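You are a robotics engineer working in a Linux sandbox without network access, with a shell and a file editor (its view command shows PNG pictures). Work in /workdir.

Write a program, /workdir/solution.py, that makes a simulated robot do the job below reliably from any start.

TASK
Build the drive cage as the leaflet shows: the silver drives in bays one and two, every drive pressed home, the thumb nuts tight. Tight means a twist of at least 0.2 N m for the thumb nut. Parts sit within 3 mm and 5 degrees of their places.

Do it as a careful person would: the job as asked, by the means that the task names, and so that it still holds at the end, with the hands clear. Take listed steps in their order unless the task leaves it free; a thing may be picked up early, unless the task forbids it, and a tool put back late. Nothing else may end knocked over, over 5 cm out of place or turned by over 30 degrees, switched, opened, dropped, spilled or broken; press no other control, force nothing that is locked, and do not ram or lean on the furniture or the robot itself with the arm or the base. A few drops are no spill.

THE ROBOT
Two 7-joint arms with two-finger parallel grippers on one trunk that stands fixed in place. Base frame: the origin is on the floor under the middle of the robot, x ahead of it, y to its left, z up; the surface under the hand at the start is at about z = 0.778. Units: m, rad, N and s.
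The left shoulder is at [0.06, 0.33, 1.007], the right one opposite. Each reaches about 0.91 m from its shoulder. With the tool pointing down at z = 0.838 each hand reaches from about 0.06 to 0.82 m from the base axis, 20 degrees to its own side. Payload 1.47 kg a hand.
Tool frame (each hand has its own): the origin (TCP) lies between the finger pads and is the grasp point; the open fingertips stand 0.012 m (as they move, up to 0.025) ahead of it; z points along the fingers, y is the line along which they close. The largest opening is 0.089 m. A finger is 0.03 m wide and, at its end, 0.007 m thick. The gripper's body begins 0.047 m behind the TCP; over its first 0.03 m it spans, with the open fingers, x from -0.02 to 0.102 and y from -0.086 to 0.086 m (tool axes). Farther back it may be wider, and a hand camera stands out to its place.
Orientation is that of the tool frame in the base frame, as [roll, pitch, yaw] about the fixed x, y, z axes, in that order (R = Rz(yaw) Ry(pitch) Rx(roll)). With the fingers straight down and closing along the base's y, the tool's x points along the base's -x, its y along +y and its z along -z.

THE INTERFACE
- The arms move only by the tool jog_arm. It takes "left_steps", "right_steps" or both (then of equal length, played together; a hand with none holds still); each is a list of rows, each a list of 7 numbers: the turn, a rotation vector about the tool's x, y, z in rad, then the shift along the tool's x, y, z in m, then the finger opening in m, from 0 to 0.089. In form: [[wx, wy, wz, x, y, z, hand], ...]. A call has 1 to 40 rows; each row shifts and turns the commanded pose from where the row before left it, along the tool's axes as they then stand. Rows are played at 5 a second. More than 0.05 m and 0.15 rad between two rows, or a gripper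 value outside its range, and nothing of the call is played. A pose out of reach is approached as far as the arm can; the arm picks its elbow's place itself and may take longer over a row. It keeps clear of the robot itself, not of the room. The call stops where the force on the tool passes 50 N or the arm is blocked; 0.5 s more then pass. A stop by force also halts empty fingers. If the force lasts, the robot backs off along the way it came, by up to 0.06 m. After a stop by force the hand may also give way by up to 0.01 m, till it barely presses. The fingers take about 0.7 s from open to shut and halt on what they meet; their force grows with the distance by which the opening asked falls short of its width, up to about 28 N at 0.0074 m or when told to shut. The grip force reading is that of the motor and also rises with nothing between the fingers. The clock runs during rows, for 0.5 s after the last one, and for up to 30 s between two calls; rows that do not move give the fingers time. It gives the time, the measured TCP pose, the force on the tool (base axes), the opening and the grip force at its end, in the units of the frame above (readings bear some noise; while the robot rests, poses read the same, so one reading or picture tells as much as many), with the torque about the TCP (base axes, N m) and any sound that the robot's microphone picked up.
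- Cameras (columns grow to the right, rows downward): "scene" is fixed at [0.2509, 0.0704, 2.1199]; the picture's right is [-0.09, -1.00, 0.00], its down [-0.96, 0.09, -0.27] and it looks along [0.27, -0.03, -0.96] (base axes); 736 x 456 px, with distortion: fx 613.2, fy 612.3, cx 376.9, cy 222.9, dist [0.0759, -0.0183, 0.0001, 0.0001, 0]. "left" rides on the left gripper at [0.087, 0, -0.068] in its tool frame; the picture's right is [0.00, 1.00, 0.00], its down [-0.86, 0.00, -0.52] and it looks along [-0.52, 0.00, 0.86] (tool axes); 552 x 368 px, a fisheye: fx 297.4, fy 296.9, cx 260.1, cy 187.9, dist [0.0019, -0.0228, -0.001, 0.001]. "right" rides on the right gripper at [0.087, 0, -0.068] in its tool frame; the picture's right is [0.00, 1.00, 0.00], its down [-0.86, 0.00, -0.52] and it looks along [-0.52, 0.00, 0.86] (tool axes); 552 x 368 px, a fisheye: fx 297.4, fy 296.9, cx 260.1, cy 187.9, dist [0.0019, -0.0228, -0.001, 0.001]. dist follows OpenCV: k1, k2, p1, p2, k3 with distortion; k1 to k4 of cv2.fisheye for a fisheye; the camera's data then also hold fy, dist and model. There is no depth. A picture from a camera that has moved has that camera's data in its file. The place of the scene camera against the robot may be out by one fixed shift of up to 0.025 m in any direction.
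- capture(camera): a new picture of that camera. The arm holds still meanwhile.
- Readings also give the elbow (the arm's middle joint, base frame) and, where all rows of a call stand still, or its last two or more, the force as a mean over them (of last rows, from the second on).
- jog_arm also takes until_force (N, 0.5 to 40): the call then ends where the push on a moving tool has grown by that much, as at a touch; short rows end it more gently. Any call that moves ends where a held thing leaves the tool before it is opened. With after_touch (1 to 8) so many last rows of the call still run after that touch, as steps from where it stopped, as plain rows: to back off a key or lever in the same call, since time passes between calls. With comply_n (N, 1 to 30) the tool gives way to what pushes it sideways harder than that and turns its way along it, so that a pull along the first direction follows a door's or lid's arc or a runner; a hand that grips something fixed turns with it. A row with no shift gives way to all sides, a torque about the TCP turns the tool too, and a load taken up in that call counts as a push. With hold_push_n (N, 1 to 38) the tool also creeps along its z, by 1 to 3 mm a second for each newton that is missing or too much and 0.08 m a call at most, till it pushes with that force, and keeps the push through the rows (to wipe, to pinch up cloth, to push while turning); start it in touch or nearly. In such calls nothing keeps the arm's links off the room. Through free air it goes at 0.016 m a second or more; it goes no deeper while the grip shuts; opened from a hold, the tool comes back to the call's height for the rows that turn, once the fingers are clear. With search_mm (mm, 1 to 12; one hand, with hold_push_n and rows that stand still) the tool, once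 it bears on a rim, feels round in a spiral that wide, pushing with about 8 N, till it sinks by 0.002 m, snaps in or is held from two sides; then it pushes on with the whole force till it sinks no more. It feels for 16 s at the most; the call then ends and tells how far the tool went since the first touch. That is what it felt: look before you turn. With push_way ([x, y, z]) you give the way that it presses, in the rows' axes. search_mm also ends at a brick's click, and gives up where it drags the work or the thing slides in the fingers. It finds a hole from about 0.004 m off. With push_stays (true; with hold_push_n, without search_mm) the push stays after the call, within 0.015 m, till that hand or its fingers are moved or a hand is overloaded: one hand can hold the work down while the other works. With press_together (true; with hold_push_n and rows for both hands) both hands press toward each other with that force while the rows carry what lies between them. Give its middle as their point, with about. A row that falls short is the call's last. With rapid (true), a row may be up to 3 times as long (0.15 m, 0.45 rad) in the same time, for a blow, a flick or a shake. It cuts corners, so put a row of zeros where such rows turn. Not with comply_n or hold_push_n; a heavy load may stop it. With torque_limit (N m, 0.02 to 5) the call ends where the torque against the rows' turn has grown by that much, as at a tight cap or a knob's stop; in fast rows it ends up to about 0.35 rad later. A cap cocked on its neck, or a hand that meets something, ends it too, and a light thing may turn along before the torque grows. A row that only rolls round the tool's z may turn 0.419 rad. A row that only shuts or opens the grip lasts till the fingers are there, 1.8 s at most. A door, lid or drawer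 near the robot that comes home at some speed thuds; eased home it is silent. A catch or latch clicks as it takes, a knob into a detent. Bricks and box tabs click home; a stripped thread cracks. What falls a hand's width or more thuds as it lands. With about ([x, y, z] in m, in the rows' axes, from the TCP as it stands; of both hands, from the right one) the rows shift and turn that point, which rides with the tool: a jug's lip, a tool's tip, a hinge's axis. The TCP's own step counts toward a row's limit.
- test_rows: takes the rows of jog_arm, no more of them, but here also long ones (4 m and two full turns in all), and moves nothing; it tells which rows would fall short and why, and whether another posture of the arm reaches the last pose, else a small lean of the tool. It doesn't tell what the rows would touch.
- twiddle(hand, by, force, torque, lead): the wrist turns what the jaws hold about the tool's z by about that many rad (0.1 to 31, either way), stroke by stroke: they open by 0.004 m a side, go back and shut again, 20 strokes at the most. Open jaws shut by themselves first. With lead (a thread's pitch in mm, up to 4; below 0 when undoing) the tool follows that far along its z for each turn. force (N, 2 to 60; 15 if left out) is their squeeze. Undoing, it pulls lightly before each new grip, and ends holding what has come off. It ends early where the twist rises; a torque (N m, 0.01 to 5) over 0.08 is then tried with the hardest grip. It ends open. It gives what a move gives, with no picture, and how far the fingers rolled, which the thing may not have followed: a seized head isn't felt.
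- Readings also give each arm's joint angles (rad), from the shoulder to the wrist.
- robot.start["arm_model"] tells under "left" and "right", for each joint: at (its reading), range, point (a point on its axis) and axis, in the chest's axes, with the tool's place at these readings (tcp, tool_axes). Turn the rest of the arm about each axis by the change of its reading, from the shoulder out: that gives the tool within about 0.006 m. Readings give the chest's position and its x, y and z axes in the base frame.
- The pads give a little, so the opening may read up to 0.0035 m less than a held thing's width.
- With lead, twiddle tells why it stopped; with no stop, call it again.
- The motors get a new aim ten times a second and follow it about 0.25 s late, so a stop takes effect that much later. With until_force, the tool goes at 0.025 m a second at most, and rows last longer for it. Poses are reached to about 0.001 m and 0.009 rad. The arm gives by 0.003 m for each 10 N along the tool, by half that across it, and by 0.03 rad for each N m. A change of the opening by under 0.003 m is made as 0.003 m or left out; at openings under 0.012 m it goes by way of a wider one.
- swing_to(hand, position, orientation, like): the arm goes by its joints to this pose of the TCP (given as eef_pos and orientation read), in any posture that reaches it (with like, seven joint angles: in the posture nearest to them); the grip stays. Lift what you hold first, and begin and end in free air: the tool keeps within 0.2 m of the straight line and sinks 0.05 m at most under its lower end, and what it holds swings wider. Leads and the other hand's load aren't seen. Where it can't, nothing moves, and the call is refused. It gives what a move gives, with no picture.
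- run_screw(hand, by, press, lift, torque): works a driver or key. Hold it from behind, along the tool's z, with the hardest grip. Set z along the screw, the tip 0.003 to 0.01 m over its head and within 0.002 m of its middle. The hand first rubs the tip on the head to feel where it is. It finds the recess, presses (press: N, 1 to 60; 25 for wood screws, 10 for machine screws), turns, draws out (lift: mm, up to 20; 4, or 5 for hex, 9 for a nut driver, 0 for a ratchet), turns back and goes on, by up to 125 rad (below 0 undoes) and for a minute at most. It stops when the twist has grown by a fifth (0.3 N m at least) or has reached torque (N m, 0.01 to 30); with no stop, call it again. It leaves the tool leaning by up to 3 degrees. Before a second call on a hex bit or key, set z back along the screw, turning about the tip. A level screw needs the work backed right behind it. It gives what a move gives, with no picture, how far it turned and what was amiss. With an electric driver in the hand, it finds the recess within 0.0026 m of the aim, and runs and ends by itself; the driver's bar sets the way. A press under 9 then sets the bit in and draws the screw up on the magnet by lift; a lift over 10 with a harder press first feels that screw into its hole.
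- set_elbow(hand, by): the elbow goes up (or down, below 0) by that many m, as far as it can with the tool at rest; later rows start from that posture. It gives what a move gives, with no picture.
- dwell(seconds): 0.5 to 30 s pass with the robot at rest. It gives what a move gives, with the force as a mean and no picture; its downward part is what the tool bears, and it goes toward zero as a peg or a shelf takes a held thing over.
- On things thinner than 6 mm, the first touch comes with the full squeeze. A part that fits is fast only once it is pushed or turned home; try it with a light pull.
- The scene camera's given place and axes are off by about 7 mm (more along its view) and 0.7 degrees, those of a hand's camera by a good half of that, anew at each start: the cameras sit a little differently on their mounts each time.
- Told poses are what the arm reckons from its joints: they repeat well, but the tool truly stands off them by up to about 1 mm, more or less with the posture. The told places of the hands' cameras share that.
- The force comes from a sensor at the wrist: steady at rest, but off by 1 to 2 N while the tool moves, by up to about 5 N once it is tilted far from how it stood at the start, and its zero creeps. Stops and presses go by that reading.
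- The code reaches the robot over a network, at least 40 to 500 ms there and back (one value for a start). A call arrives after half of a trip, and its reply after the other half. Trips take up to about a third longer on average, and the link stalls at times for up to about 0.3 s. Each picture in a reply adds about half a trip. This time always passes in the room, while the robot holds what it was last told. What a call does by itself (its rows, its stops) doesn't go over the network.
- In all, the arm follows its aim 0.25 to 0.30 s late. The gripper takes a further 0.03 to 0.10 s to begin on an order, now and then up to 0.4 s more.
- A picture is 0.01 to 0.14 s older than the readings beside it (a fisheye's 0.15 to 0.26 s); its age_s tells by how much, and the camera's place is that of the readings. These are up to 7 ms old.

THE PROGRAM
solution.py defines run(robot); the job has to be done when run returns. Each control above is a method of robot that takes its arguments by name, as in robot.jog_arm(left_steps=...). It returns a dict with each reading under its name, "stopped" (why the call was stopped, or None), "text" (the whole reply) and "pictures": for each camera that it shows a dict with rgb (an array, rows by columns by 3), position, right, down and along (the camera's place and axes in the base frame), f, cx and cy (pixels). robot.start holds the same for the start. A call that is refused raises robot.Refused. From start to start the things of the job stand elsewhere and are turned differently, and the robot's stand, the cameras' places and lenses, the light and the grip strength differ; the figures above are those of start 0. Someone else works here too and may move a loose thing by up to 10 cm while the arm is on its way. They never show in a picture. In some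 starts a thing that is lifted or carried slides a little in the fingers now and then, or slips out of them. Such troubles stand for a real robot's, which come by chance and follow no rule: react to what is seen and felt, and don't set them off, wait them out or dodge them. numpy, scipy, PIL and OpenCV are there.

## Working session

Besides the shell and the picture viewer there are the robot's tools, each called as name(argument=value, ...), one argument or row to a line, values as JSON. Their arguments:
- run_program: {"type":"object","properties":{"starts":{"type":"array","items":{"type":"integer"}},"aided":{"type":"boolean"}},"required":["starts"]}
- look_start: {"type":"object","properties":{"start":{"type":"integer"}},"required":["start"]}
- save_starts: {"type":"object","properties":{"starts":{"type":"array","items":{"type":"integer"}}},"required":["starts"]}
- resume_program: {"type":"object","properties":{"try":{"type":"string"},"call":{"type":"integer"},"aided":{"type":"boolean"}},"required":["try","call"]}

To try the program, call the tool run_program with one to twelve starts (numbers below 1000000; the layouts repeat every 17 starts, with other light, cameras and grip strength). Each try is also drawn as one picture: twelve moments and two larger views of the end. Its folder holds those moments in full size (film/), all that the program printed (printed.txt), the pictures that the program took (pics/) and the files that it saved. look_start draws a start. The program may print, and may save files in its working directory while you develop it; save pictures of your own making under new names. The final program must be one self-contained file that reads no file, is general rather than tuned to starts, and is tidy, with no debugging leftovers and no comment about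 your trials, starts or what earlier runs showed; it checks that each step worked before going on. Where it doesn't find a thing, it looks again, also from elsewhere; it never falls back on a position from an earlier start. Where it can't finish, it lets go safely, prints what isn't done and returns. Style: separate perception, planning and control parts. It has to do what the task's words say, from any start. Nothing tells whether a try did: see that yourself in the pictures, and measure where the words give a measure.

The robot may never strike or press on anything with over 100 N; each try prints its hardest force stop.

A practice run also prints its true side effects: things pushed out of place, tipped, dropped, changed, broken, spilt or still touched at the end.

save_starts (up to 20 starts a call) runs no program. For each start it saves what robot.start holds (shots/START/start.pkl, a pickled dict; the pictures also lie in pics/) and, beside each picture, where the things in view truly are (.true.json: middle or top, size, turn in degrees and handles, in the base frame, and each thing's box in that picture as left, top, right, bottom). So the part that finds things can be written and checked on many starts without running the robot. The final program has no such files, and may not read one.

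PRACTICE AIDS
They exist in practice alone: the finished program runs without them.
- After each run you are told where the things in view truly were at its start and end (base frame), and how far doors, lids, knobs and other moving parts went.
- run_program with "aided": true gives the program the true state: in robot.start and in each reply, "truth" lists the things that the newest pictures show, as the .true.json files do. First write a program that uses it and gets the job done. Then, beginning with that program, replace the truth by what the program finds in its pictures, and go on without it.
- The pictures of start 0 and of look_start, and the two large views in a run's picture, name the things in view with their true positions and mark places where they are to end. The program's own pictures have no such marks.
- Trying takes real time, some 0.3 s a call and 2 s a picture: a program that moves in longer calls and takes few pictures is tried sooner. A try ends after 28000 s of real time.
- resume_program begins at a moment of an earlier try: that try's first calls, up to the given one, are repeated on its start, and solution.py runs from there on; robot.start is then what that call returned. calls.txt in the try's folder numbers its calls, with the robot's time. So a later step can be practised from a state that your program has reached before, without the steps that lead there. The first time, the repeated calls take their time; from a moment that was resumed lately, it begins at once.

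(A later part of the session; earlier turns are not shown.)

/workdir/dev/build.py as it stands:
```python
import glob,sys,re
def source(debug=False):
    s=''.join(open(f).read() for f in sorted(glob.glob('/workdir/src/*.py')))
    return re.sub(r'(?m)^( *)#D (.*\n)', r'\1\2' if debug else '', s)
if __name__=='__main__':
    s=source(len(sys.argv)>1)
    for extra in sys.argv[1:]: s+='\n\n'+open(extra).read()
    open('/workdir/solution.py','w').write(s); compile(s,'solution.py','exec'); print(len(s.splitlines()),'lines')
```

```bash
cd /workdir; python3 dev/build.py; awk 'length>120' solution.py | wc -l; grep -c '#D' solution.py; python3 -m pyflakes solution.py 2>&1 | head; cmp solution.py /tmp/clean_v9.py && echo same; cat dev/ev.sh; cat dev/ev2.sh
```

```text
2483 lines
0
0
python3.13: No module named pyflakes
same
#!/bin/bash
# events of runs: dev/ev.sh 028 [starts]
p=$1; shift
for r in $( [ $# -gt 0 ] && for s in "$@"; do echo runs/${p}_start$s; done || ls -d runs/${p}_start*); do echo "== $r $(tail -1 $r/log.txt)"
grep -E "TEST DROP|TROUBLE|FOUND|HAND OVER|STOP|  search |  hint |True$|heard: [^s]" $r/log.txt | grep -v -E "torque|SITE|left the tool" | sed -E 's/ yaw / y/g; s/ tilt / t/g; s/\.[0-9]\b//g; s/array//g; s/[ ]+/ /g; s/ [0-9]+s\]/]/; s/.(middle|truth).,//g' | uniq -f1 | cut -c1-170; done
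#!/bin/bash
# dev/ev2.sh run start from to
awk -v a=$3 -v b=$4 '{n=substr($1,2)+0; if(n>=a&&n<=b) print}' runs/$1_start$2/log.txt | grep -vE "  move |straighten|no way|sync|  way " | sed -E 's/ yaw / y/g; s/ tilt / t/g; s/array//g; s/[ ]+/ /g; s/ [0-9]+s\]/]/; s/.(middle|truth).,//g; s/; the commanded.*//' | cut -c1-150
```

run_program(
  starts=[500,501,502,503,504,505,506,507,508,509],
)

```text
start 500: the program ran to its end; ended at 1882 s after 850 calls; force stops 0; side effects: none; picture: runs/046_start500/film.png
truly, at the start (base frame, m): cage floor middle [0.469, 0.056, 0.843], turned 4.0 degrees; backplane middle [0.652, 0.024, 0.793], turned -85.0 degrees; grooved wall middle [0.604, -0.195, 0.837], turned -90.0 degrees; grooved wall middle [0.656, -0.195, 0.837], turned 90.0 degrees; divider middle [0.49, 0.335, 0.822], turned -90.0 degrees; divider middle [0.49, 0.299, 0.822], turned -90.0 degrees; divider middle [0.49, 0.263, 0.822], turned -90.0 degrees; divider middle [0.49, 0.227, 0.822], turned -90.0 degrees; divider middle [0.49, 0.191, 0.822], turned -90.0 degrees; divider middle [0.49, 0.155, 0.822], turned -90.0 degrees; cage cover middle [0.353, -0.216, 0.792], turned 133.0 degrees; flash drive middle [0.615, 0.199, 0.832], turned -90.0 degrees; flash drive middle [0.615, 0.337, 0.832], turned -90.0 degrees; disk drive middle [0.615, 0.153, 0.832], turned -90.0 degrees; disk drive middle [0.615, 0.245, 0.832], turned -90.0 degrees; disk drive middle [0.615, 0.291, 0.832], turned -90.0 degrees
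truly, at the end (base frame, m): cage floor middle [0.331, 0.179, 0.843], turned -91.0 degrees; backplane middle [0.331, 0.179, 0.793], turned -91.0 degrees; grooved wall middle [0.374, 0.178, 0.839], turned 89.0 degrees; grooved wall middle [0.288, 0.18, 0.839], turned -91.0 degrees; divider middle [0.331, 0.128, 0.838], turned -91.0 degrees; divider middle [0.331, 0.229, 0.838], turned -91.0 degrees; cage cover middle [0.331, 0.178, 0.908], turned 89.0 degrees; flash drive middle [0.332, 0.219, 0.843], turned -91.0 degrees; flash drive middle [0.331, 0.199, 0.843], turned -91.0 degrees; disk drive middle [0.331, 0.179, 0.843], turned -91.0 degrees; disk drive middle [0.331, 0.159, 0.843], turned -91.0 degrees; disk drive middle [0.331, 0.139, 0.843], turned -91.0 degrees; thumb nut middle [0.29, 0.245, 0.904], turned -121.0 degrees; thumb nut middle [0.372, 0.112, 0.904], turned 92.0 degrees; thumb nut middle [0.374, 0.244, 0.904], turned 103.0 degrees; thumb nut middle [0.288, 0.113, 0.904], turned -54.0 degrees
The cage is built, with its drives pressed home and its nuts tight.

start 501: the program ran to its end; ended at 1691 s after 802 calls; force stops 0; side effects: none; picture: runs/046_start501/film.png
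truly, at the start (base frame, m): cage floor middle [0.488, 0.025, 0.843], turned -71.0 degrees; backplane middle [0.655, 0.003, 0.793], turned -92.0 degrees; grooved wall middle [0.604, -0.195, 0.837], turned -90.0 degrees; grooved wall middle [0.656, -0.195, 0.837], turned 90.0 degrees; divider middle [0.49, 0.335, 0.822], turned -90.0 degrees; divider middle [0.49, 0.299, 0.822], turned -90.0 degrees; divider middle [0.49, 0.263, 0.822], turned -90.0 degrees; divider middle [0.49, 0.227, 0.822], turned -90.0 degrees; divider middle [0.49, 0.191, 0.822], turned -90.0 degrees; divider middle [0.49, 0.155, 0.822], turned -90.0 degrees; cage cover middle [0.346, -0.16, 0.792], turned 8.0 degrees; flash drive middle [0.615, 0.199, 0.832], turned -90.0 degrees; flash drive middle [0.615, 0.337, 0.832], turned -90.0 degrees; disk drive middle [0.615, 0.153, 0.832], turned -90.0 degrees; disk drive middle [0.615, 0.245, 0.832], turned -90.0 degrees; disk drive middle [0.615, 0.291, 0.832], turned -90.0 degrees
truly, at the end (base frame, m): cage floor middle [0.332, 0.03, 0.843], turned -90.0 degrees; backplane middle [0.333, 0.03, 0.793], turned -90.0 degrees; grooved wall middle [0.375, 0.031, 0.839], turned 90.0 degrees; grooved wall middle [0.29, 0.03, 0.839], turned -90.0 degrees; divider middle [0.333, -0.019, 0.838], turned -90.0 degrees; divider middle [0.332, 0.081, 0.838], turned -90.0 degrees; cage cover middle [0.333, 0.031, 0.908], turned 90.0 degrees; flash drive middle [0.332, 0.07, 0.843], turned -90.0 degrees; flash drive middle [0.333, 0.05, 0.843], turned -90.0 degrees; disk drive middle [0.333, 0.03, 0.843], turned -89.0 degrees; disk drive middle [0.333, 0.01, 0.843], turned -89.0 degrees; disk drive middle [0.333, -0.01, 0.843], turned -90.0 degrees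; thumb nut middle [0.375, -0.036, 0.904], turned -96.0 degrees; thumb nut middle [0.29, 0.096, 0.904], turned 67.0 degrees; thumb nut middle [0.291, -0.036, 0.904], turned -86.0 degrees; thumb nut middle [0.374, 0.096, 0.904], turned -23.0 degrees
The cage is built, with its drives pressed home and its nuts tight.

start 502: the program ran to its end; ended at 1605 s after 767 calls; force stops 0; side effects: none; picture: runs/046_start502/film.png
truly, at the start (base frame, m): cage floor middle [0.523, 0.045, 0.843], turned 170.0 degrees; backplane middle [0.662, 0.045, 0.793], turned -88.0 degrees; grooved wall middle [0.604, -0.145, 0.837], turned -90.0 degrees; grooved wall middle [0.656, -0.145, 0.837], turned 90.0 degrees; divider middle [0.49, 0.385, 0.822], turned -90.0 degrees; divider middle [0.49, 0.349, 0.822], turned -90.0 degrees; divider middle [0.49, 0.313, 0.822], turned -90.0 degrees; divider middle [0.49, 0.277, 0.822], turned -90.0 degrees; divider middle [0.49, 0.241, 0.822], turned -90.0 degrees; divider middle [0.49, 0.205, 0.822], turned -90.0 degrees; cage cover middle [0.438, -0.196, 0.792], turned 78.0 degrees; flash drive middle [0.615, 0.249, 0.832], turned -90.0 degrees; flash drive middle [0.615, 0.387, 0.832], turned -90.0 degrees; disk drive middle [0.615, 0.203, 0.832], turned -90.0 degrees; disk drive middle [0.615, 0.295, 0.832], turned -90.0 degrees; disk drive middle [0.615, 0.341, 0.832], turned -90.0 degrees
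truly, at the end (base frame, m): cage floor middle [0.465, 0.016, 0.843], turned -91.0 degrees; backplane middle [0.465, 0.016, 0.793], turned -91.0 degrees; grooved wall middle [0.507, 0.016, 0.839], turned 89.0 degrees; grooved wall middle [0.422, 0.018, 0.839], turned -91.0 degrees; divider middle [0.464, -0.033, 0.838], turned -91.0 degrees; divider middle [0.465, 0.067, 0.838], turned -91.0 degrees; cage cover middle [0.465, 0.017, 0.908], turned 89.0 degrees; flash drive middle [0.466, 0.056, 0.843], turned -90.0 degrees; flash drive middle [0.465, 0.036, 0.843], turned -91.0 degrees; disk drive middle [0.465, 0.016, 0.843], turned -91.0 degrees; disk drive middle [0.464, -0.004, 0.843], turned -91.0 degrees; disk drive middle [0.464, -0.024, 0.843], turned -91.0 degrees; thumb nut middle [0.421, -0.049, 0.904], turned -24.0 degrees; thumb nut middle [0.424, 0.083, 0.904], turned -3.0 degrees; thumb nut middle [0.505, -0.05, 0.904], turned 124.0 degrees; thumb nut middle [0.508, 0.081, 0.904], turned -89.0 degrees
The cage is built, with its drives pressed home and its nuts tight.

start 503: the program ran to its end; ended at 2009 s after 858 calls; force stops 0; side effects: none; picture: runs/046_start503/film.png
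truly, at the start (base frame, m): cage floor middle [0.518, 0.011, 0.843], turned 14.0 degrees; backplane middle [0.705, 0.01, 0.793], turned -90.0 degrees; grooved wall middle [0.654, -0.195, 0.837], turned -90.0 degrees; grooved wall middle [0.706, -0.195, 0.837], turned 90.0 degrees; divider middle [0.54, 0.335, 0.822], turned -90.0 degrees; divider middle [0.54, 0.299, 0.822], turned -90.0 degrees; divider middle [0.54, 0.263, 0.822], turned -90.0 degrees; divider middle [0.54, 0.227, 0.822], turned -90.0 degrees; divider middle [0.54, 0.191, 0.822], turned -90.0 degrees; divider middle [0.54, 0.155, 0.822], turned -90.0 degrees; cage cover middle [0.531, -0.244, 0.792], turned -86.0 degrees; flash drive middle [0.665, 0.199, 0.832], turned -90.0 degrees; flash drive middle [0.665, 0.337, 0.832], turned -90.0 degrees; disk drive middle [0.665, 0.153, 0.832], turned -90.0 degrees; disk drive middle [0.665, 0.245, 0.832], turned -90.0 degrees; disk drive middle [0.665, 0.291, 0.832], turned -90.0 degrees
truly, at the end (base frame, m): cage floor middle [0.36, 0.032, 0.843], turned -91.0 degrees; backplane middle [0.36, 0.032, 0.793], turned -92.0 degrees; grooved wall middle [0.403, 0.031, 0.839], turned 89.0 degrees; grooved wall middle [0.318, 0.033, 0.839], turned -91.0 degrees; divider middle [0.36, -0.018, 0.838], turned -91.0 degrees; divider middle [0.362, 0.082, 0.838], turned -91.0 degrees; cage cover middle [0.36, 0.032, 0.908], turned -91.0 degrees; flash drive middle [0.362, 0.072, 0.843], turned -91.0 degrees; flash drive middle [0.361, 0.052, 0.843], turned -91.0 degrees; disk drive middle [0.36, 0.032, 0.843], turned -92.0 degrees; disk drive middle [0.36, 0.012, 0.843], turned -92.0 degrees; disk drive middle [0.359, -0.008, 0.843], turned -91.0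 degrees; thumb nut middle [0.401, -0.035, 0.904], turned -153.0 degrees; thumb nut middle [0.404, 0.097, 0.904], turned 94.0 degrees; thumb nut middle [0.32, 0.099, 0.904], turned -123.0 degrees; thumb nut middle [0.317, -0.033, 0.904], turned 173.0 degrees
Trying again: the nut slipped out of the right hand.
The cage is built, with its drives pressed home and its nuts tight.

start 504: the program ran to its end; ended at 1998 s after 849 calls; force stops 0; side effects: none; picture: runs/046_start504/film.png
truly, at the start (base frame, m): cage floor middle [0.394, -0.065, 0.843], turned 177.0 degrees; backplane middle [0.656, -0.027, 0.793], turned -74.0 degrees; grooved wall middle [0.604, -0.245, 0.837], turned -90.0 degrees; grooved wall middle [0.656, -0.245, 0.837], turned 90.0 degrees; divider middle [0.49, 0.285, 0.822], turned -90.0 degrees; divider middle [0.49, 0.249, 0.822], turned -90.0 degrees; divider middle [0.49, 0.213, 0.822], turned -90.0 degrees; divider middle [0.49, 0.177, 0.822], turned -90.0 degrees; divider middle [0.49, 0.141, 0.822], turned -90.0 degrees; divider middle [0.49, 0.105, 0.822], turned -90.0 degrees; cage cover middle [0.447, -0.268, 0.792], turned 10.0 degrees; flash drive middle [0.615, 0.149, 0.832], turned -90.0 degrees; flash drive middle [0.615, 0.287, 0.832], turned -90.0 degrees; disk drive middle [0.615, 0.103, 0.832], turned -90.0 degrees; disk drive middle [0.615, 0.195, 0.832], turned -90.0 degrees; disk drive middle [0.615, 0.241, 0.832], turned -90.0 degrees
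truly, at the end (base frame, m): cage floor middle [0.332, 0.0, 0.843], turned -90.0 degrees; backplane middle [0.332, -0.001, 0.793], turned -91.0 degrees; grooved wall middle [0.374, 0.0, 0.839], turned 90.0 degrees; grooved wall middle [0.289, 0.001, 0.839], turned -90.0 degrees; divider middle [0.331, -0.05, 0.838], turned -90.0 degrees; divider middle [0.332, 0.051, 0.838], turned -90.0 degrees; cage cover middle [0.331, 0.0, 0.908], turned 90.0 degrees; flash drive middle [0.332, 0.039, 0.843], turned -90.0 degrees; flash drive middle [0.332, 0.019, 0.843], turned -91.0 degrees; disk drive middle [0.332, -0.001, 0.843], turned -90.0 degrees; disk drive middle [0.331, -0.021, 0.843], turned -90.0 degrees; disk drive middle [0.331, -0.041, 0.843], turned -90.0 degrees; thumb nut middle [0.29, 0.066, 0.904], turned -125.0 degrees; thumb nut middle [0.289, -0.066, 0.904], turned -39.0 degrees; thumb nut middle [0.373, -0.066, 0.904], turned 13.0 degrees; thumb nut middle [0.374, 0.066, 0.904], turned -80.0 degrees
Trying again: the black drive slipped out of the left hand.
The cage is built, with its drives pressed home and its nuts tight.

start 505: the program ran to its end; ended at 1644 s after 775 calls; force stops 0; side effects: none; picture: runs/046_start505/film.png
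truly, at the start (base frame, m): cage floor middle [0.481, -0.031, 0.843], turned 91.0 degrees; backplane middle [0.705, -0.04, 0.793], turned -90.0 degrees; grooved wall middle [0.654, -0.245, 0.837], turned -90.0 degrees; grooved wall middle [0.706, -0.245, 0.837], turned 90.0 degrees; divider middle [0.54, 0.285, 0.822], turned -90.0 degrees; divider middle [0.54, 0.249, 0.822], turned -90.0 degrees; divider middle [0.54, 0.213, 0.822], turned -90.0 degrees; divider middle [0.54, 0.177, 0.822], turned -90.0 degrees; divider middle [0.54, 0.141, 0.822], turned -90.0 degrees; divider middle [0.54, 0.105, 0.822], turned -90.0 degrees; cage cover middle [0.472, -0.282, 0.792], turned 137.0 degrees; flash drive middle [0.665, 0.149, 0.832], turned -90.0 degrees; flash drive middle [0.665, 0.287, 0.832], turned -90.0 degrees; disk drive middle [0.665, 0.103, 0.832], turned -90.0 degrees; disk drive middle [0.665, 0.195, 0.832], turned -90.0 degrees; disk drive middle [0.665, 0.241, 0.832], turned -90.0 degrees
truly, at the end (base frame, m): cage floor middle [0.437, -0.06, 0.843], turned -88.0 degrees; backplane middle [0.437, -0.06, 0.793], turned -88.0 degrees; grooved wall middle [0.479, -0.059, 0.839], turned 91.0 degrees; grooved wall middle [0.394, -0.061, 0.839], turned -88.0 degrees; divider middle [0.439, -0.109, 0.838], turned -88.0 degrees; divider middle [0.436, -0.009, 0.838], turned -88.0 degrees; cage cover middle [0.436, -0.059, 0.908], turned -88.0 degrees; flash drive middle [0.436, -0.02, 0.843], turned -88.0 degrees; flash drive middle [0.437, -0.04, 0.843], turned -88.0 degrees; disk drive middle [0.437, -0.06, 0.843], turned -88.0 degrees; disk drive middle [0.438, -0.08, 0.843], turned -88.0 degrees; disk drive middle [0.438, -0.1, 0.843], turned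 -89.0 degrees; thumb nut middle [0.481, -0.125, 0.904], turned 43.0 degrees; thumb nut middle [0.397, -0.127, 0.904], turned -116.0 degrees; thumb nut middle [0.477, 0.007, 0.904], turned 159.0 degrees; thumb nut middle [0.393, 0.005, 0.904], turned 98.0 degrees
The cage is built, with its drives pressed home and its nuts tight.

start 506: the program ran to its end; ended at 2318 s after 975 calls; force stops 0; side effects: none; picture: runs/046_start506/film.png
truly, at the start (base frame, m): cage floor middle [0.375, -0.051, 0.843], turned -60.0 degrees; backplane middle [0.657, 0.013, 0.793], turned -100.0 degrees; grooved wall middle [0.604, -0.195, 0.837], turned -90.0 degrees; grooved wall middle [0.656, -0.195, 0.837], turned 90.0 degrees; divider middle [0.49, 0.335, 0.822], turned -90.0 degrees; divider middle [0.49, 0.299, 0.822], turned -90.0 degrees; divider middle [0.49, 0.263, 0.822], turned -90.0 degrees; divider middle [0.49, 0.227, 0.822], turned -90.0 degrees; divider middle [0.49, 0.191, 0.822], turned -90.0 degrees; divider middle [0.49, 0.155, 0.822], turned -90.0 degrees; cage cover middle [0.538, -0.474, 0.792], turned -73.0 degrees; flash drive middle [0.615, 0.199, 0.832], turned -90.0 degrees; flash drive middle [0.615, 0.337, 0.832], turned -90.0 degrees; disk drive middle [0.615, 0.153, 0.832], turned -90.0 degrees; disk drive middle [0.615, 0.245, 0.832], turned -90.0 degrees; disk drive middle [0.615, 0.291, 0.832], turned -90.0 degrees
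truly, at the end (base frame, m): cage floor middle [0.422, -0.015, 0.843], turned -89.0 degrees; backplane middle [0.423, -0.016, 0.793], turned -89.0 degrees; grooved wall middle [0.465, -0.014, 0.839], turned 91.0 degrees; grooved wall middle [0.38, -0.015, 0.839], turned -89.0 degrees; divider middle [0.422, -0.065, 0.838], turned -89.0 degrees; divider middle [0.421, 0.035, 0.838], turned -89.0 degrees; cage cover middle [0.423, -0.015, 0.908], turned 91.0 degrees; flash drive middle [0.422, 0.024, 0.843], turned -89.0 degrees; flash drive middle [0.422, 0.004, 0.843], turned -90.0 degrees; disk drive middle [0.423, -0.016, 0.843], turned -90.0 degrees; disk drive middle [0.423, -0.036, 0.843], turned -89.0 degrees; disk drive middle [0.423, -0.056, 0.843], turned -89.0 degrees; thumb nut middle [0.38, 0.05, 0.904], turned 176.0 degrees; thumb nut middle [0.464, 0.051, 0.904], turned 114.0 degrees; thumb nut middle [0.381, -0.082, 0.904], turned -53.0 degrees; thumb nut middle [0.465, -0.081, 0.904], turned -66.0 degrees
Trying again: the divider slipped out of the left hand.
Trying again: the divider slipped out of the right hand.
The cage is built, with its drives pressed home and its nuts tight.

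start 507: the program ran to its end; ended at 2058 s after 819 calls; force stops 0; side effects: none; picture: runs/046_start507/film.png
truly, at the start (base frame, m): cage floor middle [0.543, 0.028, 0.843], turned 108.0 degrees; backplane middle [0.7, 0.0, 0.793], turned -100.0 degrees; grooved wall middle [0.654, -0.195, 0.837], turned -90.0 degrees; grooved wall middle [0.706, -0.195, 0.837], turned 90.0 degrees; divider middle [0.54, 0.335, 0.822], turned -90.0 degrees; divider middle [0.54, 0.299, 0.822], turned -90.0 degrees; divider middle [0.54, 0.263, 0.822], turned -90.0 degrees; divider middle [0.54, 0.227, 0.822], turned -90.0 degrees; divider middle [0.54, 0.191, 0.822], turned -90.0 degrees; divider middle [0.54, 0.155, 0.822], turned -90.0 degrees; cage cover middle [0.419, -0.189, 0.792], turned 126.0 degrees; flash drive middle [0.665, 0.199, 0.832], turned -90.0 degrees; flash drive middle [0.665, 0.337, 0.832], turned -90.0 degrees; disk drive middle [0.665, 0.153, 0.832], turned -90.0 degrees; disk drive middle [0.665, 0.245, 0.832], turned -90.0 degrees; disk drive middle [0.665, 0.291, 0.832], turned -90.0 degrees
truly, at the end (base frame, m): cage floor middle [0.363, 0.03, 0.843], turned -91.0 degrees; backplane middle [0.363, 0.03, 0.793], turned -91.0 degrees; grooved wall middle [0.405, 0.03, 0.839], turned 89.0 degrees; grooved wall middle [0.32, 0.031, 0.839], turned -91.0 degrees; divider middle [0.363, -0.019, 0.838], turned -90.0 degrees; divider middle [0.364, 0.081, 0.838], turned -91.0 degrees; cage cover middle [0.363, 0.031, 0.908], turned 89.0 degrees; flash drive middle [0.363, 0.07, 0.843], turned -90.0 degrees; flash drive middle [0.363, 0.05, 0.843], turned -91.0 degrees; disk drive middle [0.363, 0.03, 0.843],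 turned -90.0 degrees; disk drive middle [0.363, 0.01, 0.843], turned -90.0 degrees; disk drive middle [0.363, -0.01, 0.843], turned -90.0 degrees; thumb nut middle [0.405, 0.096, 0.904], turned -173.0 degrees; thumb nut middle [0.321, 0.097, 0.904], turned -54.0 degrees; thumb nut middle [0.404, -0.036, 0.904], turned 149.0 degrees; thumb nut middle [0.32, -0.035, 0.904], turned -102.0 degrees
Trying again: the nut was missed by the fingers.
The cage is built, with its drives pressed home and its nuts tight.

start 508: the program ran to its end; ended at 1717 s after 775 calls; force stops 0; side effects: none; picture: runs/046_start508/film.png
truly, at the start (base frame, m): cage floor middle [0.537, 0.009, 0.843], turned 44.0 degrees; backplane middle [0.699, 0.002, 0.793], turned -93.0 degrees; grooved wall middle [0.654, -0.195, 0.837], turned -90.0 degrees; grooved wall middle [0.706, -0.195, 0.837], turned 90.0 degrees; divider middle [0.54, 0.335, 0.822], turned -90.0 degrees; divider middle [0.54, 0.299, 0.822], turned -90.0 degrees; divider middle [0.54, 0.263, 0.822], turned -90.0 degrees; divider middle [0.54, 0.227, 0.822], turned -90.0 degrees; divider middle [0.54, 0.191, 0.822], turned -90.0 degrees; divider middle [0.54, 0.155, 0.822], turned -90.0 degrees; cage cover middle [0.554, -0.186, 0.792], turned -88.0 degrees; flash drive middle [0.665, 0.199, 0.832], turned -90.0 degrees; flash drive middle [0.665, 0.337, 0.832], turned -90.0 degrees; disk drive middle [0.665, 0.153, 0.832], turned -90.0 degrees; disk drive middle [0.665, 0.245, 0.832], turned -90.0 degrees; disk drive middle [0.665, 0.291, 0.832], turned -90.0 degrees
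truly, at the end (base frame, m): cage floor middle [0.361, 0.029, 0.843], turned -90.0 degrees; backplane middle [0.361, 0.028, 0.793], turned -90.0 degrees; grooved wall middle [0.403, 0.029, 0.839], turned 90.0 degrees; grooved wall middle [0.318, 0.029, 0.839], turned -90.0 degrees; divider middle [0.361, -0.021, 0.838], turned -90.0 degrees; divider middle [0.362, 0.079, 0.838], turned -90.0 degrees; cage cover middle [0.361, 0.029, 0.908], turned -90.0 degrees; flash drive middle [0.361, 0.068, 0.843], turned -91.0 degrees; flash drive middle [0.361, 0.048, 0.843], turned -91.0 degrees; disk drive middle [0.361, 0.028, 0.843], turned -90.0 degrees; disk drive middle [0.361, 0.008, 0.843], turned -90.0 degrees; disk drive middle [0.361, -0.012, 0.843], turned -90.0 degrees; thumb nut middle [0.319, 0.095, 0.904], turned 50.0 degrees; thumb nut middle [0.318, -0.037, 0.904], turned -14.0 degrees; thumb nut middle [0.402, -0.037, 0.904], turned -73.0 degrees; thumb nut middle [0.403, 0.095, 0.904], turned -112.0 degrees
The cage is built, with its drives pressed home and its nuts tight.

start 509: the program ran to its end; ended at 2740 s after 1119 calls; force stops 0; side effects: none; picture: runs/046_start509/film.png
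truly, at the start (base frame, m): cage floor middle [0.507, 0.015, 0.843], turned -46.0 degrees; backplane middle [0.754, 0.006, 0.793], turned -82.0 degrees; grooved wall middle [0.704, -0.195, 0.837], turned -90.0 degrees; grooved wall middle [0.756, -0.195, 0.837], turned 90.0 degrees; divider middle [0.59, 0.335, 0.822], turned -90.0 degrees; divider middle [0.59, 0.299, 0.822], turned -90.0 degrees; divider middle [0.59, 0.263, 0.822], turned -90.0 degrees; divider middle [0.59, 0.227, 0.822], turned -90.0 degrees; divider middle [0.59, 0.191, 0.822], turned -90.0 degrees; divider middle [0.59, 0.155, 0.822], turned -90.0 degrees; cage cover middle [0.573, -0.212, 0.792], turned -97.0 degrees; flash drive middle [0.715, 0.199, 0.832], turned -90.0 degrees; flash drive middle [0.715, 0.337, 0.832], turned -90.0 degrees; disk drive middle [0.715, 0.153, 0.832], turned -90.0 degrees; disk drive middle [0.715, 0.245, 0.832], turned -90.0 degrees; disk drive middle [0.715, 0.291, 0.832], turned -90.0 degrees
truly, at the end (base frame, m): cage floor middle [0.466, -0.001, 0.843], turned -90.0 degrees; backplane middle [0.466, -0.001, 0.793], turned -91.0 degrees; grooved wall middle [0.509, -0.001, 0.839], turned 90.0 degrees; grooved wall middle [0.423, -0.001, 0.839], turned -90.0 degrees; divider middle [0.466, -0.051, 0.838], turned -91.0 degrees; divider middle [0.466, 0.049, 0.838], turned -90.0 degrees; cage cover middle [0.466, -0.001, 0.908], turned -90.0 degrees; flash drive middle [0.467, 0.039, 0.843], turned -90.0 degrees; flash drive middle [0.466, 0.019, 0.843], turned -91.0 degrees; disk drive middle [0.466, -0.001, 0.843], turned -91.0 degrees; disk drive middle [0.466, -0.021, 0.843], turned -91.0 degrees; disk drive middle [0.466, -0.041, 0.843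], turned -90.0 degrees; thumb nut middle [0.507, -0.067, 0.904], turned -10.0 degrees; thumb nut middle [0.424, 0.066, 0.904], turned 85.0 degrees; thumb nut middle [0.508, 0.065, 0.904], turned 107.0 degrees; thumb nut middle [0.423, -0.066, 0.904], turned -163.0 degrees
Trying again: the backplane slipped out of the right hand.
Trying again: the backplane slipped out of the left hand.
Trying again: the divider slipped out of the left hand.
The cage is built, with its drives pressed home and its nuts tight.
```

```bash
cd /workdir; ls runs/046_start509 runs/046_start509/film
```

```text
runs/046_start509:
calls.txt
film
film.png
pics
printed.txt
solution.py

runs/046_start509/film:
00_0s.png
01_53s.png
02_128s.png
03_222s.png
04_375s.png
05_613s.png
06_987s.png
07_1226s.png
08_1517s.png
09_1876s.png
10_2317s.png
11_2740s.png
```

View /workdir/runs/046_start509/film.png

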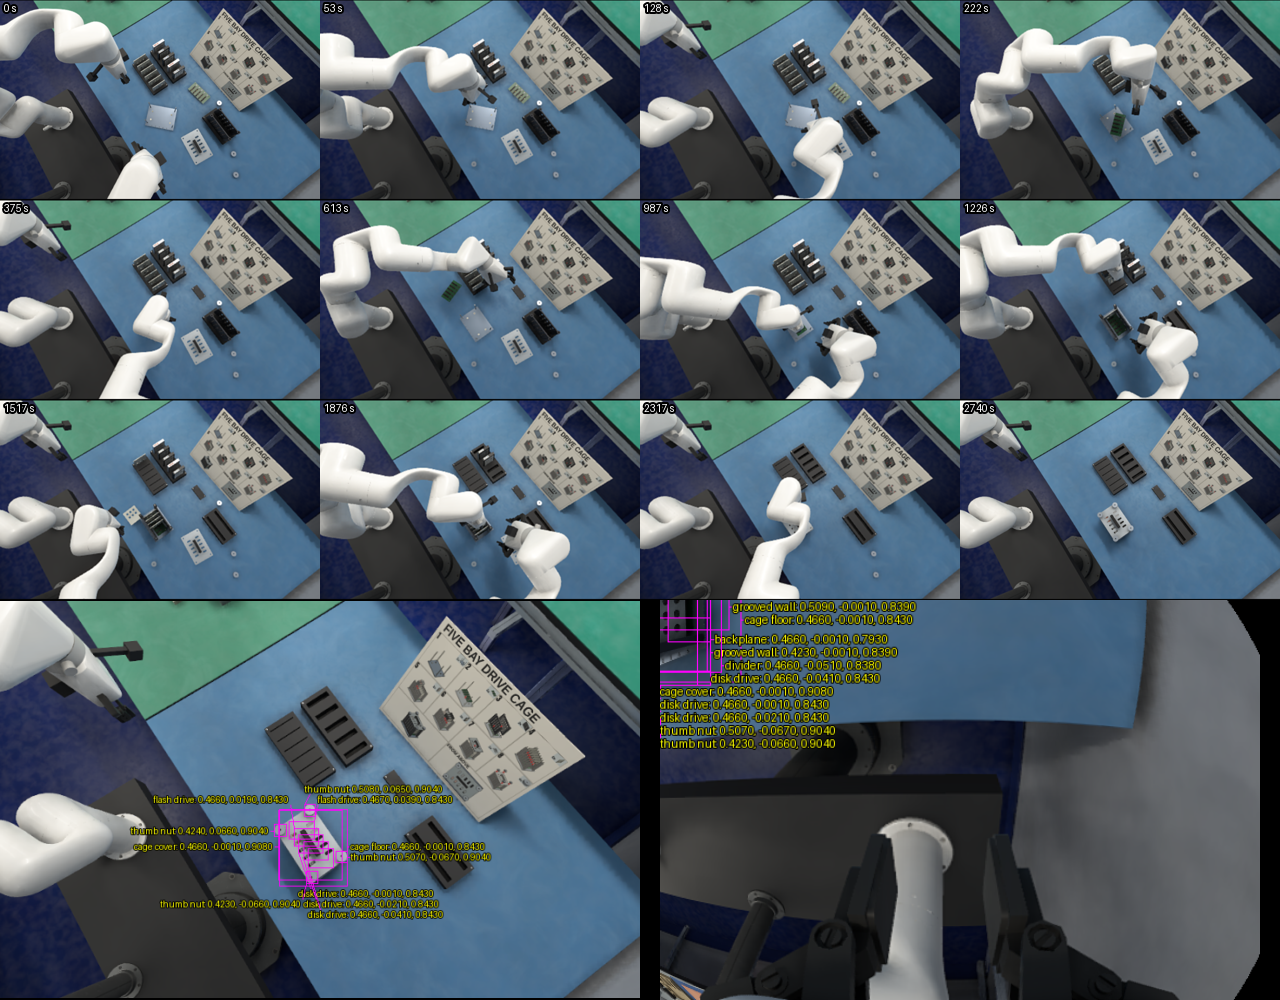

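```bash
cd /workdir; cp solution.py /tmp/final_v9.py; dev/ev2.sh 045 400 300 420 | head -40; cat dev/off.py | head -70; cat dev/dry.py | head -60
```

```text
[302] confirm floor 0.41 [-0.6 0.5 -1.4 -0. -0. 0.3]
[302] PART divider left (490.1,204.3,88.0) y-0.1 t180.0 2.9 14.9 False
[304] confirm divider 0.76 [ 0.3 -0.2 0.1 -0. 0. 0.1]
[305] at [ 0.4 -0.2 -0. ] False
[307] grip divider 2.9 [ 0.3 -0.4 0. ]
[308] TEST DROP divider 10 22 (471.4,178.7,186.6) y-97.8 t0.0
[309] heard: thud
[309] TROUBLE the divider was let fall as a test
[347] LOCATE divider (471.8,158.2,186.9) y-98.1 t0.2 9
[347] confirm floor 0.39 [ 0.3 0.2 0.8 0.1 -0.1 0.1]
[347] hint divider (471.7,77.6,39.5) y-99.3 t1.4 0.05
[347] search 216 (475.9,178.8,1.6) y83.7 t85.7 0.62
[347] FOUND divider (475.9,178.8,1.7) y81.2 t85.5 0.62 ( ([466.9, 140. , 4.8]),  None)
[347] TROUBLE the divider seems to lie where neither hand can take it
[382] LOCATE divider (475.9,178.8,1.7) y81.2 t85.5 12
[382] confirm floor 0.41 [-0.2 -0. -0.1 -0.1 0.1 -0.2]
[382] hint divider (475.7,178.9,1.1) y83.8 t85.5 0.63
[382] FOUND divider (475.8,179.0,1.1) y82.9 t85.4 0.63 ( ([466.8, 140.1, 4.3]),  None)
[382] TROUBLE the divider seems to lie where neither hand can take it
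[418] LOCATE divider (475.8,179.0,1.1) y82.9 t85.4 13
[418] confirm floor 0.38 [-0.2 -0.2 0. -0.1 -0. 0.2]
[418] hint divider (475.7,179.0,1.1) y81.7 t85.3 0.61
[418] FOUND divider (475.7,179.1,1.1) y81.0 t85.3 0.61 ( ([466.8, 140.2, 4.4]),  None)
[418] TROUBLE the divider seems to lie where neither hand can take it
"""offline helpers: from off import * gives the program's names too"""
import os; os.environ["OPENBLAS_NUM_THREADS"]="1"; os.environ["OMP_NUM_THREADS"]="1"
import sys,json,glob,time,pickle; sys.path.insert(0,'/workdir/dev')
import build
_d=f'/tmp/mod{os.getpid()}'; os.makedirs(_d,exist_ok=True); open(_d+'/sol_mod.py','w').write(build.source(True)+'\nlog=print\nfmt=lambda p:f"({p[0,3]:.1f},{p[1,3]:.1f},{p[2,3]:.1f}) yaw {yaw_of(p):.1f} tilt {tilt_of(p):.1f}"'); sys.path.insert(0,_d)
from sol_mod import *
np.set_printoptions(precision=2,suppress=True,linewidth=200)
def pic(f):
    p=json.load(open(f[:-4]+'.json')); p['rgb']=cv2.imread(f)[:,:,::-1].copy(); return p
def start_of(n): return pickle.load(open(f'/workdir/shots/{n%17}/start.pkl','rb'))
def rtool(r,side): return make_pose(Rotation.from_euler('xyz',r[side+'_orientation']).as_matrix(),np.array(r[side+'_eef_pos'])*1000-778*Z)
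def cams(n,run=None):
    s=start_of(n); return {k:Camera(k,pic(f'{run}/pics/000_{k}.png') if run else s['pictures'][k],rtool(s,k)) for k in ('left','right')}
def view(C,f,w=None):
    k='left' if 'left' in f.split('/')[-1] else 'right'; v=View(C[k],pic(f),{},Boxes()); v.file=f; v.w=w
    if w is not None and 'hand_boxes' in globals(): v.hands=hand_boxes(w).moved(v.pose)
    return v
def overlay(v,things,others=(),scale=3,crop=None,g=1.0,reach=2,pad=12):
    im=cv2.resize(np.dstack([np.clip(v.image**g*255,0,255).astype(np.uint8)]*3),None,fx=scale,fy=scale,interpolation=cv2.INTER_CUBIC).copy(); allp=[]
    for _,t,seen in sightings([v],things,others):
        P,off,st,_=measure(v,t,seen,reach); T=t.shape.outline(t.pose_in(v),v.eye[:3,3])[1][seen]
        a=v.project(P); d=unit(v.project(P+0.1*T)-a); allp.append(a)
        for ai,di,o,s in zip(a,d,off,st):
            q=s*np.exp(-(o/1.2)**2); c=(0,255,0) if q>0.5 else (0,255,255) if q>0.2 else (0,0,255)
            p0,p1=(((ai+k*di+0.5)*scale-0.5)*16 for k in (-0.9,0.9)); cv2.line(im,tuple(p0.astype(int)),tuple(p1.astype(int)),c,1,cv2.LINE_AA,4)
    if crop is None and allp:
        a=np.concatenate(allp); crop=[*np.maximum(a.min(0)-pad,0),*(a.max(0)+pad)]
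    if crop is not None and crop!='all':
        x0,y0,x1,y1=(int(c*scale) for c in crop); im=im[y0:y1,x0:x1]
    return im
def sheet(ims,out='/tmp/a.png',width=1400):
    rows=[[]]
    for i in ims:
        i=cv2.copyMakeBorder(i[:,:width-3],0,3,0,3,0)
        if sum(j.shape[1] for j in rows[-1])+i.shape[1]>width: rows.append([])
        rows[-1].append(i)
    R=[]
    for r in rows:
        H=max(i.shape[0] for i in r); R.append(np.hstack([cv2.copyMakeBorder(i,0,H-i.shape[0],0,0,0) for i in r]))
    W=max(r.shape[1] for r in R); cv2.imwrite(out,np.vstack([cv2.copyMakeBorder(r,0,0,0,W-r.shape[1],0) for r in R]))
def fmt(p): return f'({p[0,3]:.1f},{p[1,3]:.1f},{p[2,3]:.1f}) yaw {yaw_of(p):.1f} tilt {tilt_of(p):.1f}'
def truths(n): return json.load(open(f'/workdir/shots/{n%17}/pics/000_scene.true.json'))['things']
def ortho(v,pose,ax,val,ur,vr,s=5,g=1,grid=10):
    u=np.arange(ur[0]*s,ur[1]*s+1)/s; w=np.arange(vr[1]*s,vr[0]*s-1,-1)/s
    U,V=np.meshgrid(u,w); W=np.full_like(U,val)
    vs=v if isinstance(v,list) else [v]
    P=apply(pose,np.stack({'z':(U,V,W),'y':(U,W,V),'x':(W,U,V)}[ax],-1))
    im=np.mean([cv2.remap(np.dstack([x.image]*3),x.project(P).astype(np.float32),None,cv2.INTER_CUBIC) for x in vs],0)
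    im=np.clip(im,0,1)**g; lo,hi=np.percentile(im,[0.5,99.5]); im=np.clip((im-lo)/(hi-lo)*255,0,255).astype(np.uint8).copy()
    for a in range(int(np.ceil(ur[0]/grid))*grid,int(ur[1])+1,grid):
        cv2.putText(im,str(a),(int((a-ur[0])*s)-8,10),0,0.35,(0,255,255),1)
        for b in range(int(np.ceil(vr[0]/grid))*grid,int(vr[1])+1,grid):
            cv2.drawMarker(im,(int((a-ur[0])*s),int((vr[1]-b)*s)),(0,0,255),cv2.MARKER_CROSS,5,1)
    for b in range(int(np.ceil(vr[0]/grid))*grid,int(vr[1])+1,grid): cv2.putText(im,str(b),(0,int((vr[1]-b)*s)+4),0,0.35,(0,255,255),1)
    return im
TOLD=make_pose(Rotation.from_matrix(np.array([[0,1,0],[-0.856,0,-0.517],[-0.517,0,0.856]]).T).as_matrix(),(86.8,0,-67.6))@nudge([-0.43,0.1,0.11,0.00022,0.00174,0.00015])
def cams(n,run=None):
    s=start_of(n); return {k:Camera(k,p,picture_pose(p)@inverse(TOLD)) for k in ('left','right') for p in [pic(f'{run}/pics/000_{k}.png') if run else s['pictures'][k]]}
def mount_err(c): return difference(c.told_mount,c.pose)*[1,1,1,1e3,1e3,1e3]
def audit(pairs,others=(),reach=3,fold=None,minn=25):
    """pairs: (views, thing). per straight edge (folded by symmetry): the shift in mm that fits best"""
    G={}
    for views,th in pairs:
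        S=th.shape.samples
        for v,_,seen in sightings(views,[th],[o for o in others if o is not th]):
            P,off,st,g=measure(v,th,seen,reach); g=g@th.pose_in(v)[:3,:3]
            for s,o,w,gi in zip(S[seen],off,st,g):
                a=np.abs(s[3:6]).argmax()
                if abs(s[3+a])<0.999: continue
                p=s[:3].copy(); gi=gi.copy(); p[a]=0
"""kinematic dry run of the planning on saved surveys"""
import sys; sys.path.insert(0,'/workdir/dev')
from off import *
import sol_mod as M
M._time=time
_grasp,_press=Handler.grasp,Fitter.press
class Fake:
    class Refused(Exception): pass
    def __init__(s,n): s.start=start_of(n)
def builder(run,things=None):
    n=int(run.split('start')[1]); B=Builder(Fake(n)); C=cams(n); B.rows=0; B.stray=0; B.low=999; B.fold=0; B.swings=0; B.elbows=0; B.expect=0
    B.scene=B.room.scene=Scene(things or saved_things(run)); B.handler=Handler(B.motion); B.fitter=Fitter(B.handler); B.planner=B.handler.planner
    for a in B.arms:
        a.camera=C[a.side]; a.pose=a.target=a.home; a.joints=a.kinematics.solve(a.home); a.width=a.opening=60
    def play(a,poses,opening=None,rest=0,**o):
        poses=list(poses); B.rows+=len(poses)+rest+2.5
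        for p,q in zip([a.target]+poses,poses):
            d=apart(p,q); assert d[0]<50 and (d[1]<8.5 or d[0]<1e-6),d
        if opening is not None: a.opening=opening; a.width=max(opening,B.expect) if opening<B.expect else opening
        if poses:
            a.pose=a.target=poses[-1]; j=a.joints
            for p in poses:
                for _ in range(3):
                    sl,e=a.kinematics.slopes(j,p); j=j+np.linalg.lstsq(sl.T,e,rcond=1e-4)[0]
                B.stray=max(B.stray,a.kinematics.stray(j)); B.low=min(B.low,a.kinematics.links(j).corners()[...,1].min()-B.scene.named('wall rack')[0].pose[1,3]+425); B.fold=max(B.fold,j[3])
                lo=a.kinematics.links(j).corners()[...,1].min(1)-B.scene.named('wall rack')[0].pose[1,3]+425
                if lo.min()<15: M.log('NEAR WALL',fmt(p),j,lo)
            a.joints=j; assert (j>a.kinematics.limits[:,0]).all() and (j<a.kinematics.limits[:,1]).all(),j
    Arm.play=play; Arm.look=lambda a:type('V',(),dict(tools={m.side:m.pose for m in B.arms}))
    Scene.confirm=Scene.confirm_for_grasp=Scene.measure_held=lambda *a:True
    def fis(s,v,part,seat): part.pose=s.cage.pose@seat; return 0
    Scene.find_in_guides=fis
    def tk(h,part,pick): B.expect=pick.grip.width; _grasp(h,part,pick); B.expect=25 if part.name=='nut' else B.expect
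    Handler.grasp=tk
    def sw(a,p): a.joints=a.kinematics.solve(p); B.swings+=1; B.rows+=7
    def el(a): B.elbows+=1; j=a.kinematics.solve(a.target,a.joints); a.joints=a.joints if j is None else j
    Arm.swing=sw; Arm.raise_elbow=el
    pass; Rig.call=lambda *a,**k:0; Arm.roll=lambda *a,**k:True; Arm.twiddle=lambda *a,**k:True
    def pr(f,part,seat):
        try: _press(f,part,seat)
        except Lost: pass
    Fitter.press=pr; B.lookout.survey=lambda:B.scene; B.fit=B.fitter.fit
    return B
if __name__=='__main__':
    verbose=len(sys.argv)>2; S=pickle.load(open('dev/scenes.pkl','rb'))
    for n in eval(sys.argv[1]):
        if n not in S: continue
        L=[]; M.log=print if verbose else lambda *a:L.append(a)
        B=builder(f'start{n}',[Thing(a,shape_of(a),p) for a,p in S[n]]); t=time.time()
        try: B.build(); B.retire(); r='ok'
        except Exception as e:
            import traceback; r=str(e)+str([a for a in L if a[0]=='PART'][-1:])+traceback.format_exc().splitlines()[-4]
        print(n,r,'stray %.1f wall %.0f fold %.2f swings %d elbows %d'%(B.stray,B.low,B.fold,B.swings,B.elbows),'%.0f s cpu'%(time.time()-t),'%.0f s robot'%(B.rows/5),[a[3][:14] for a in L if a[0]=='SITE'],''.join(a[2][0] for a in L if a[0]=='PART'),[a[1] for a in L if a[0]=='TROUBLE'][:3],flush=True)
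```

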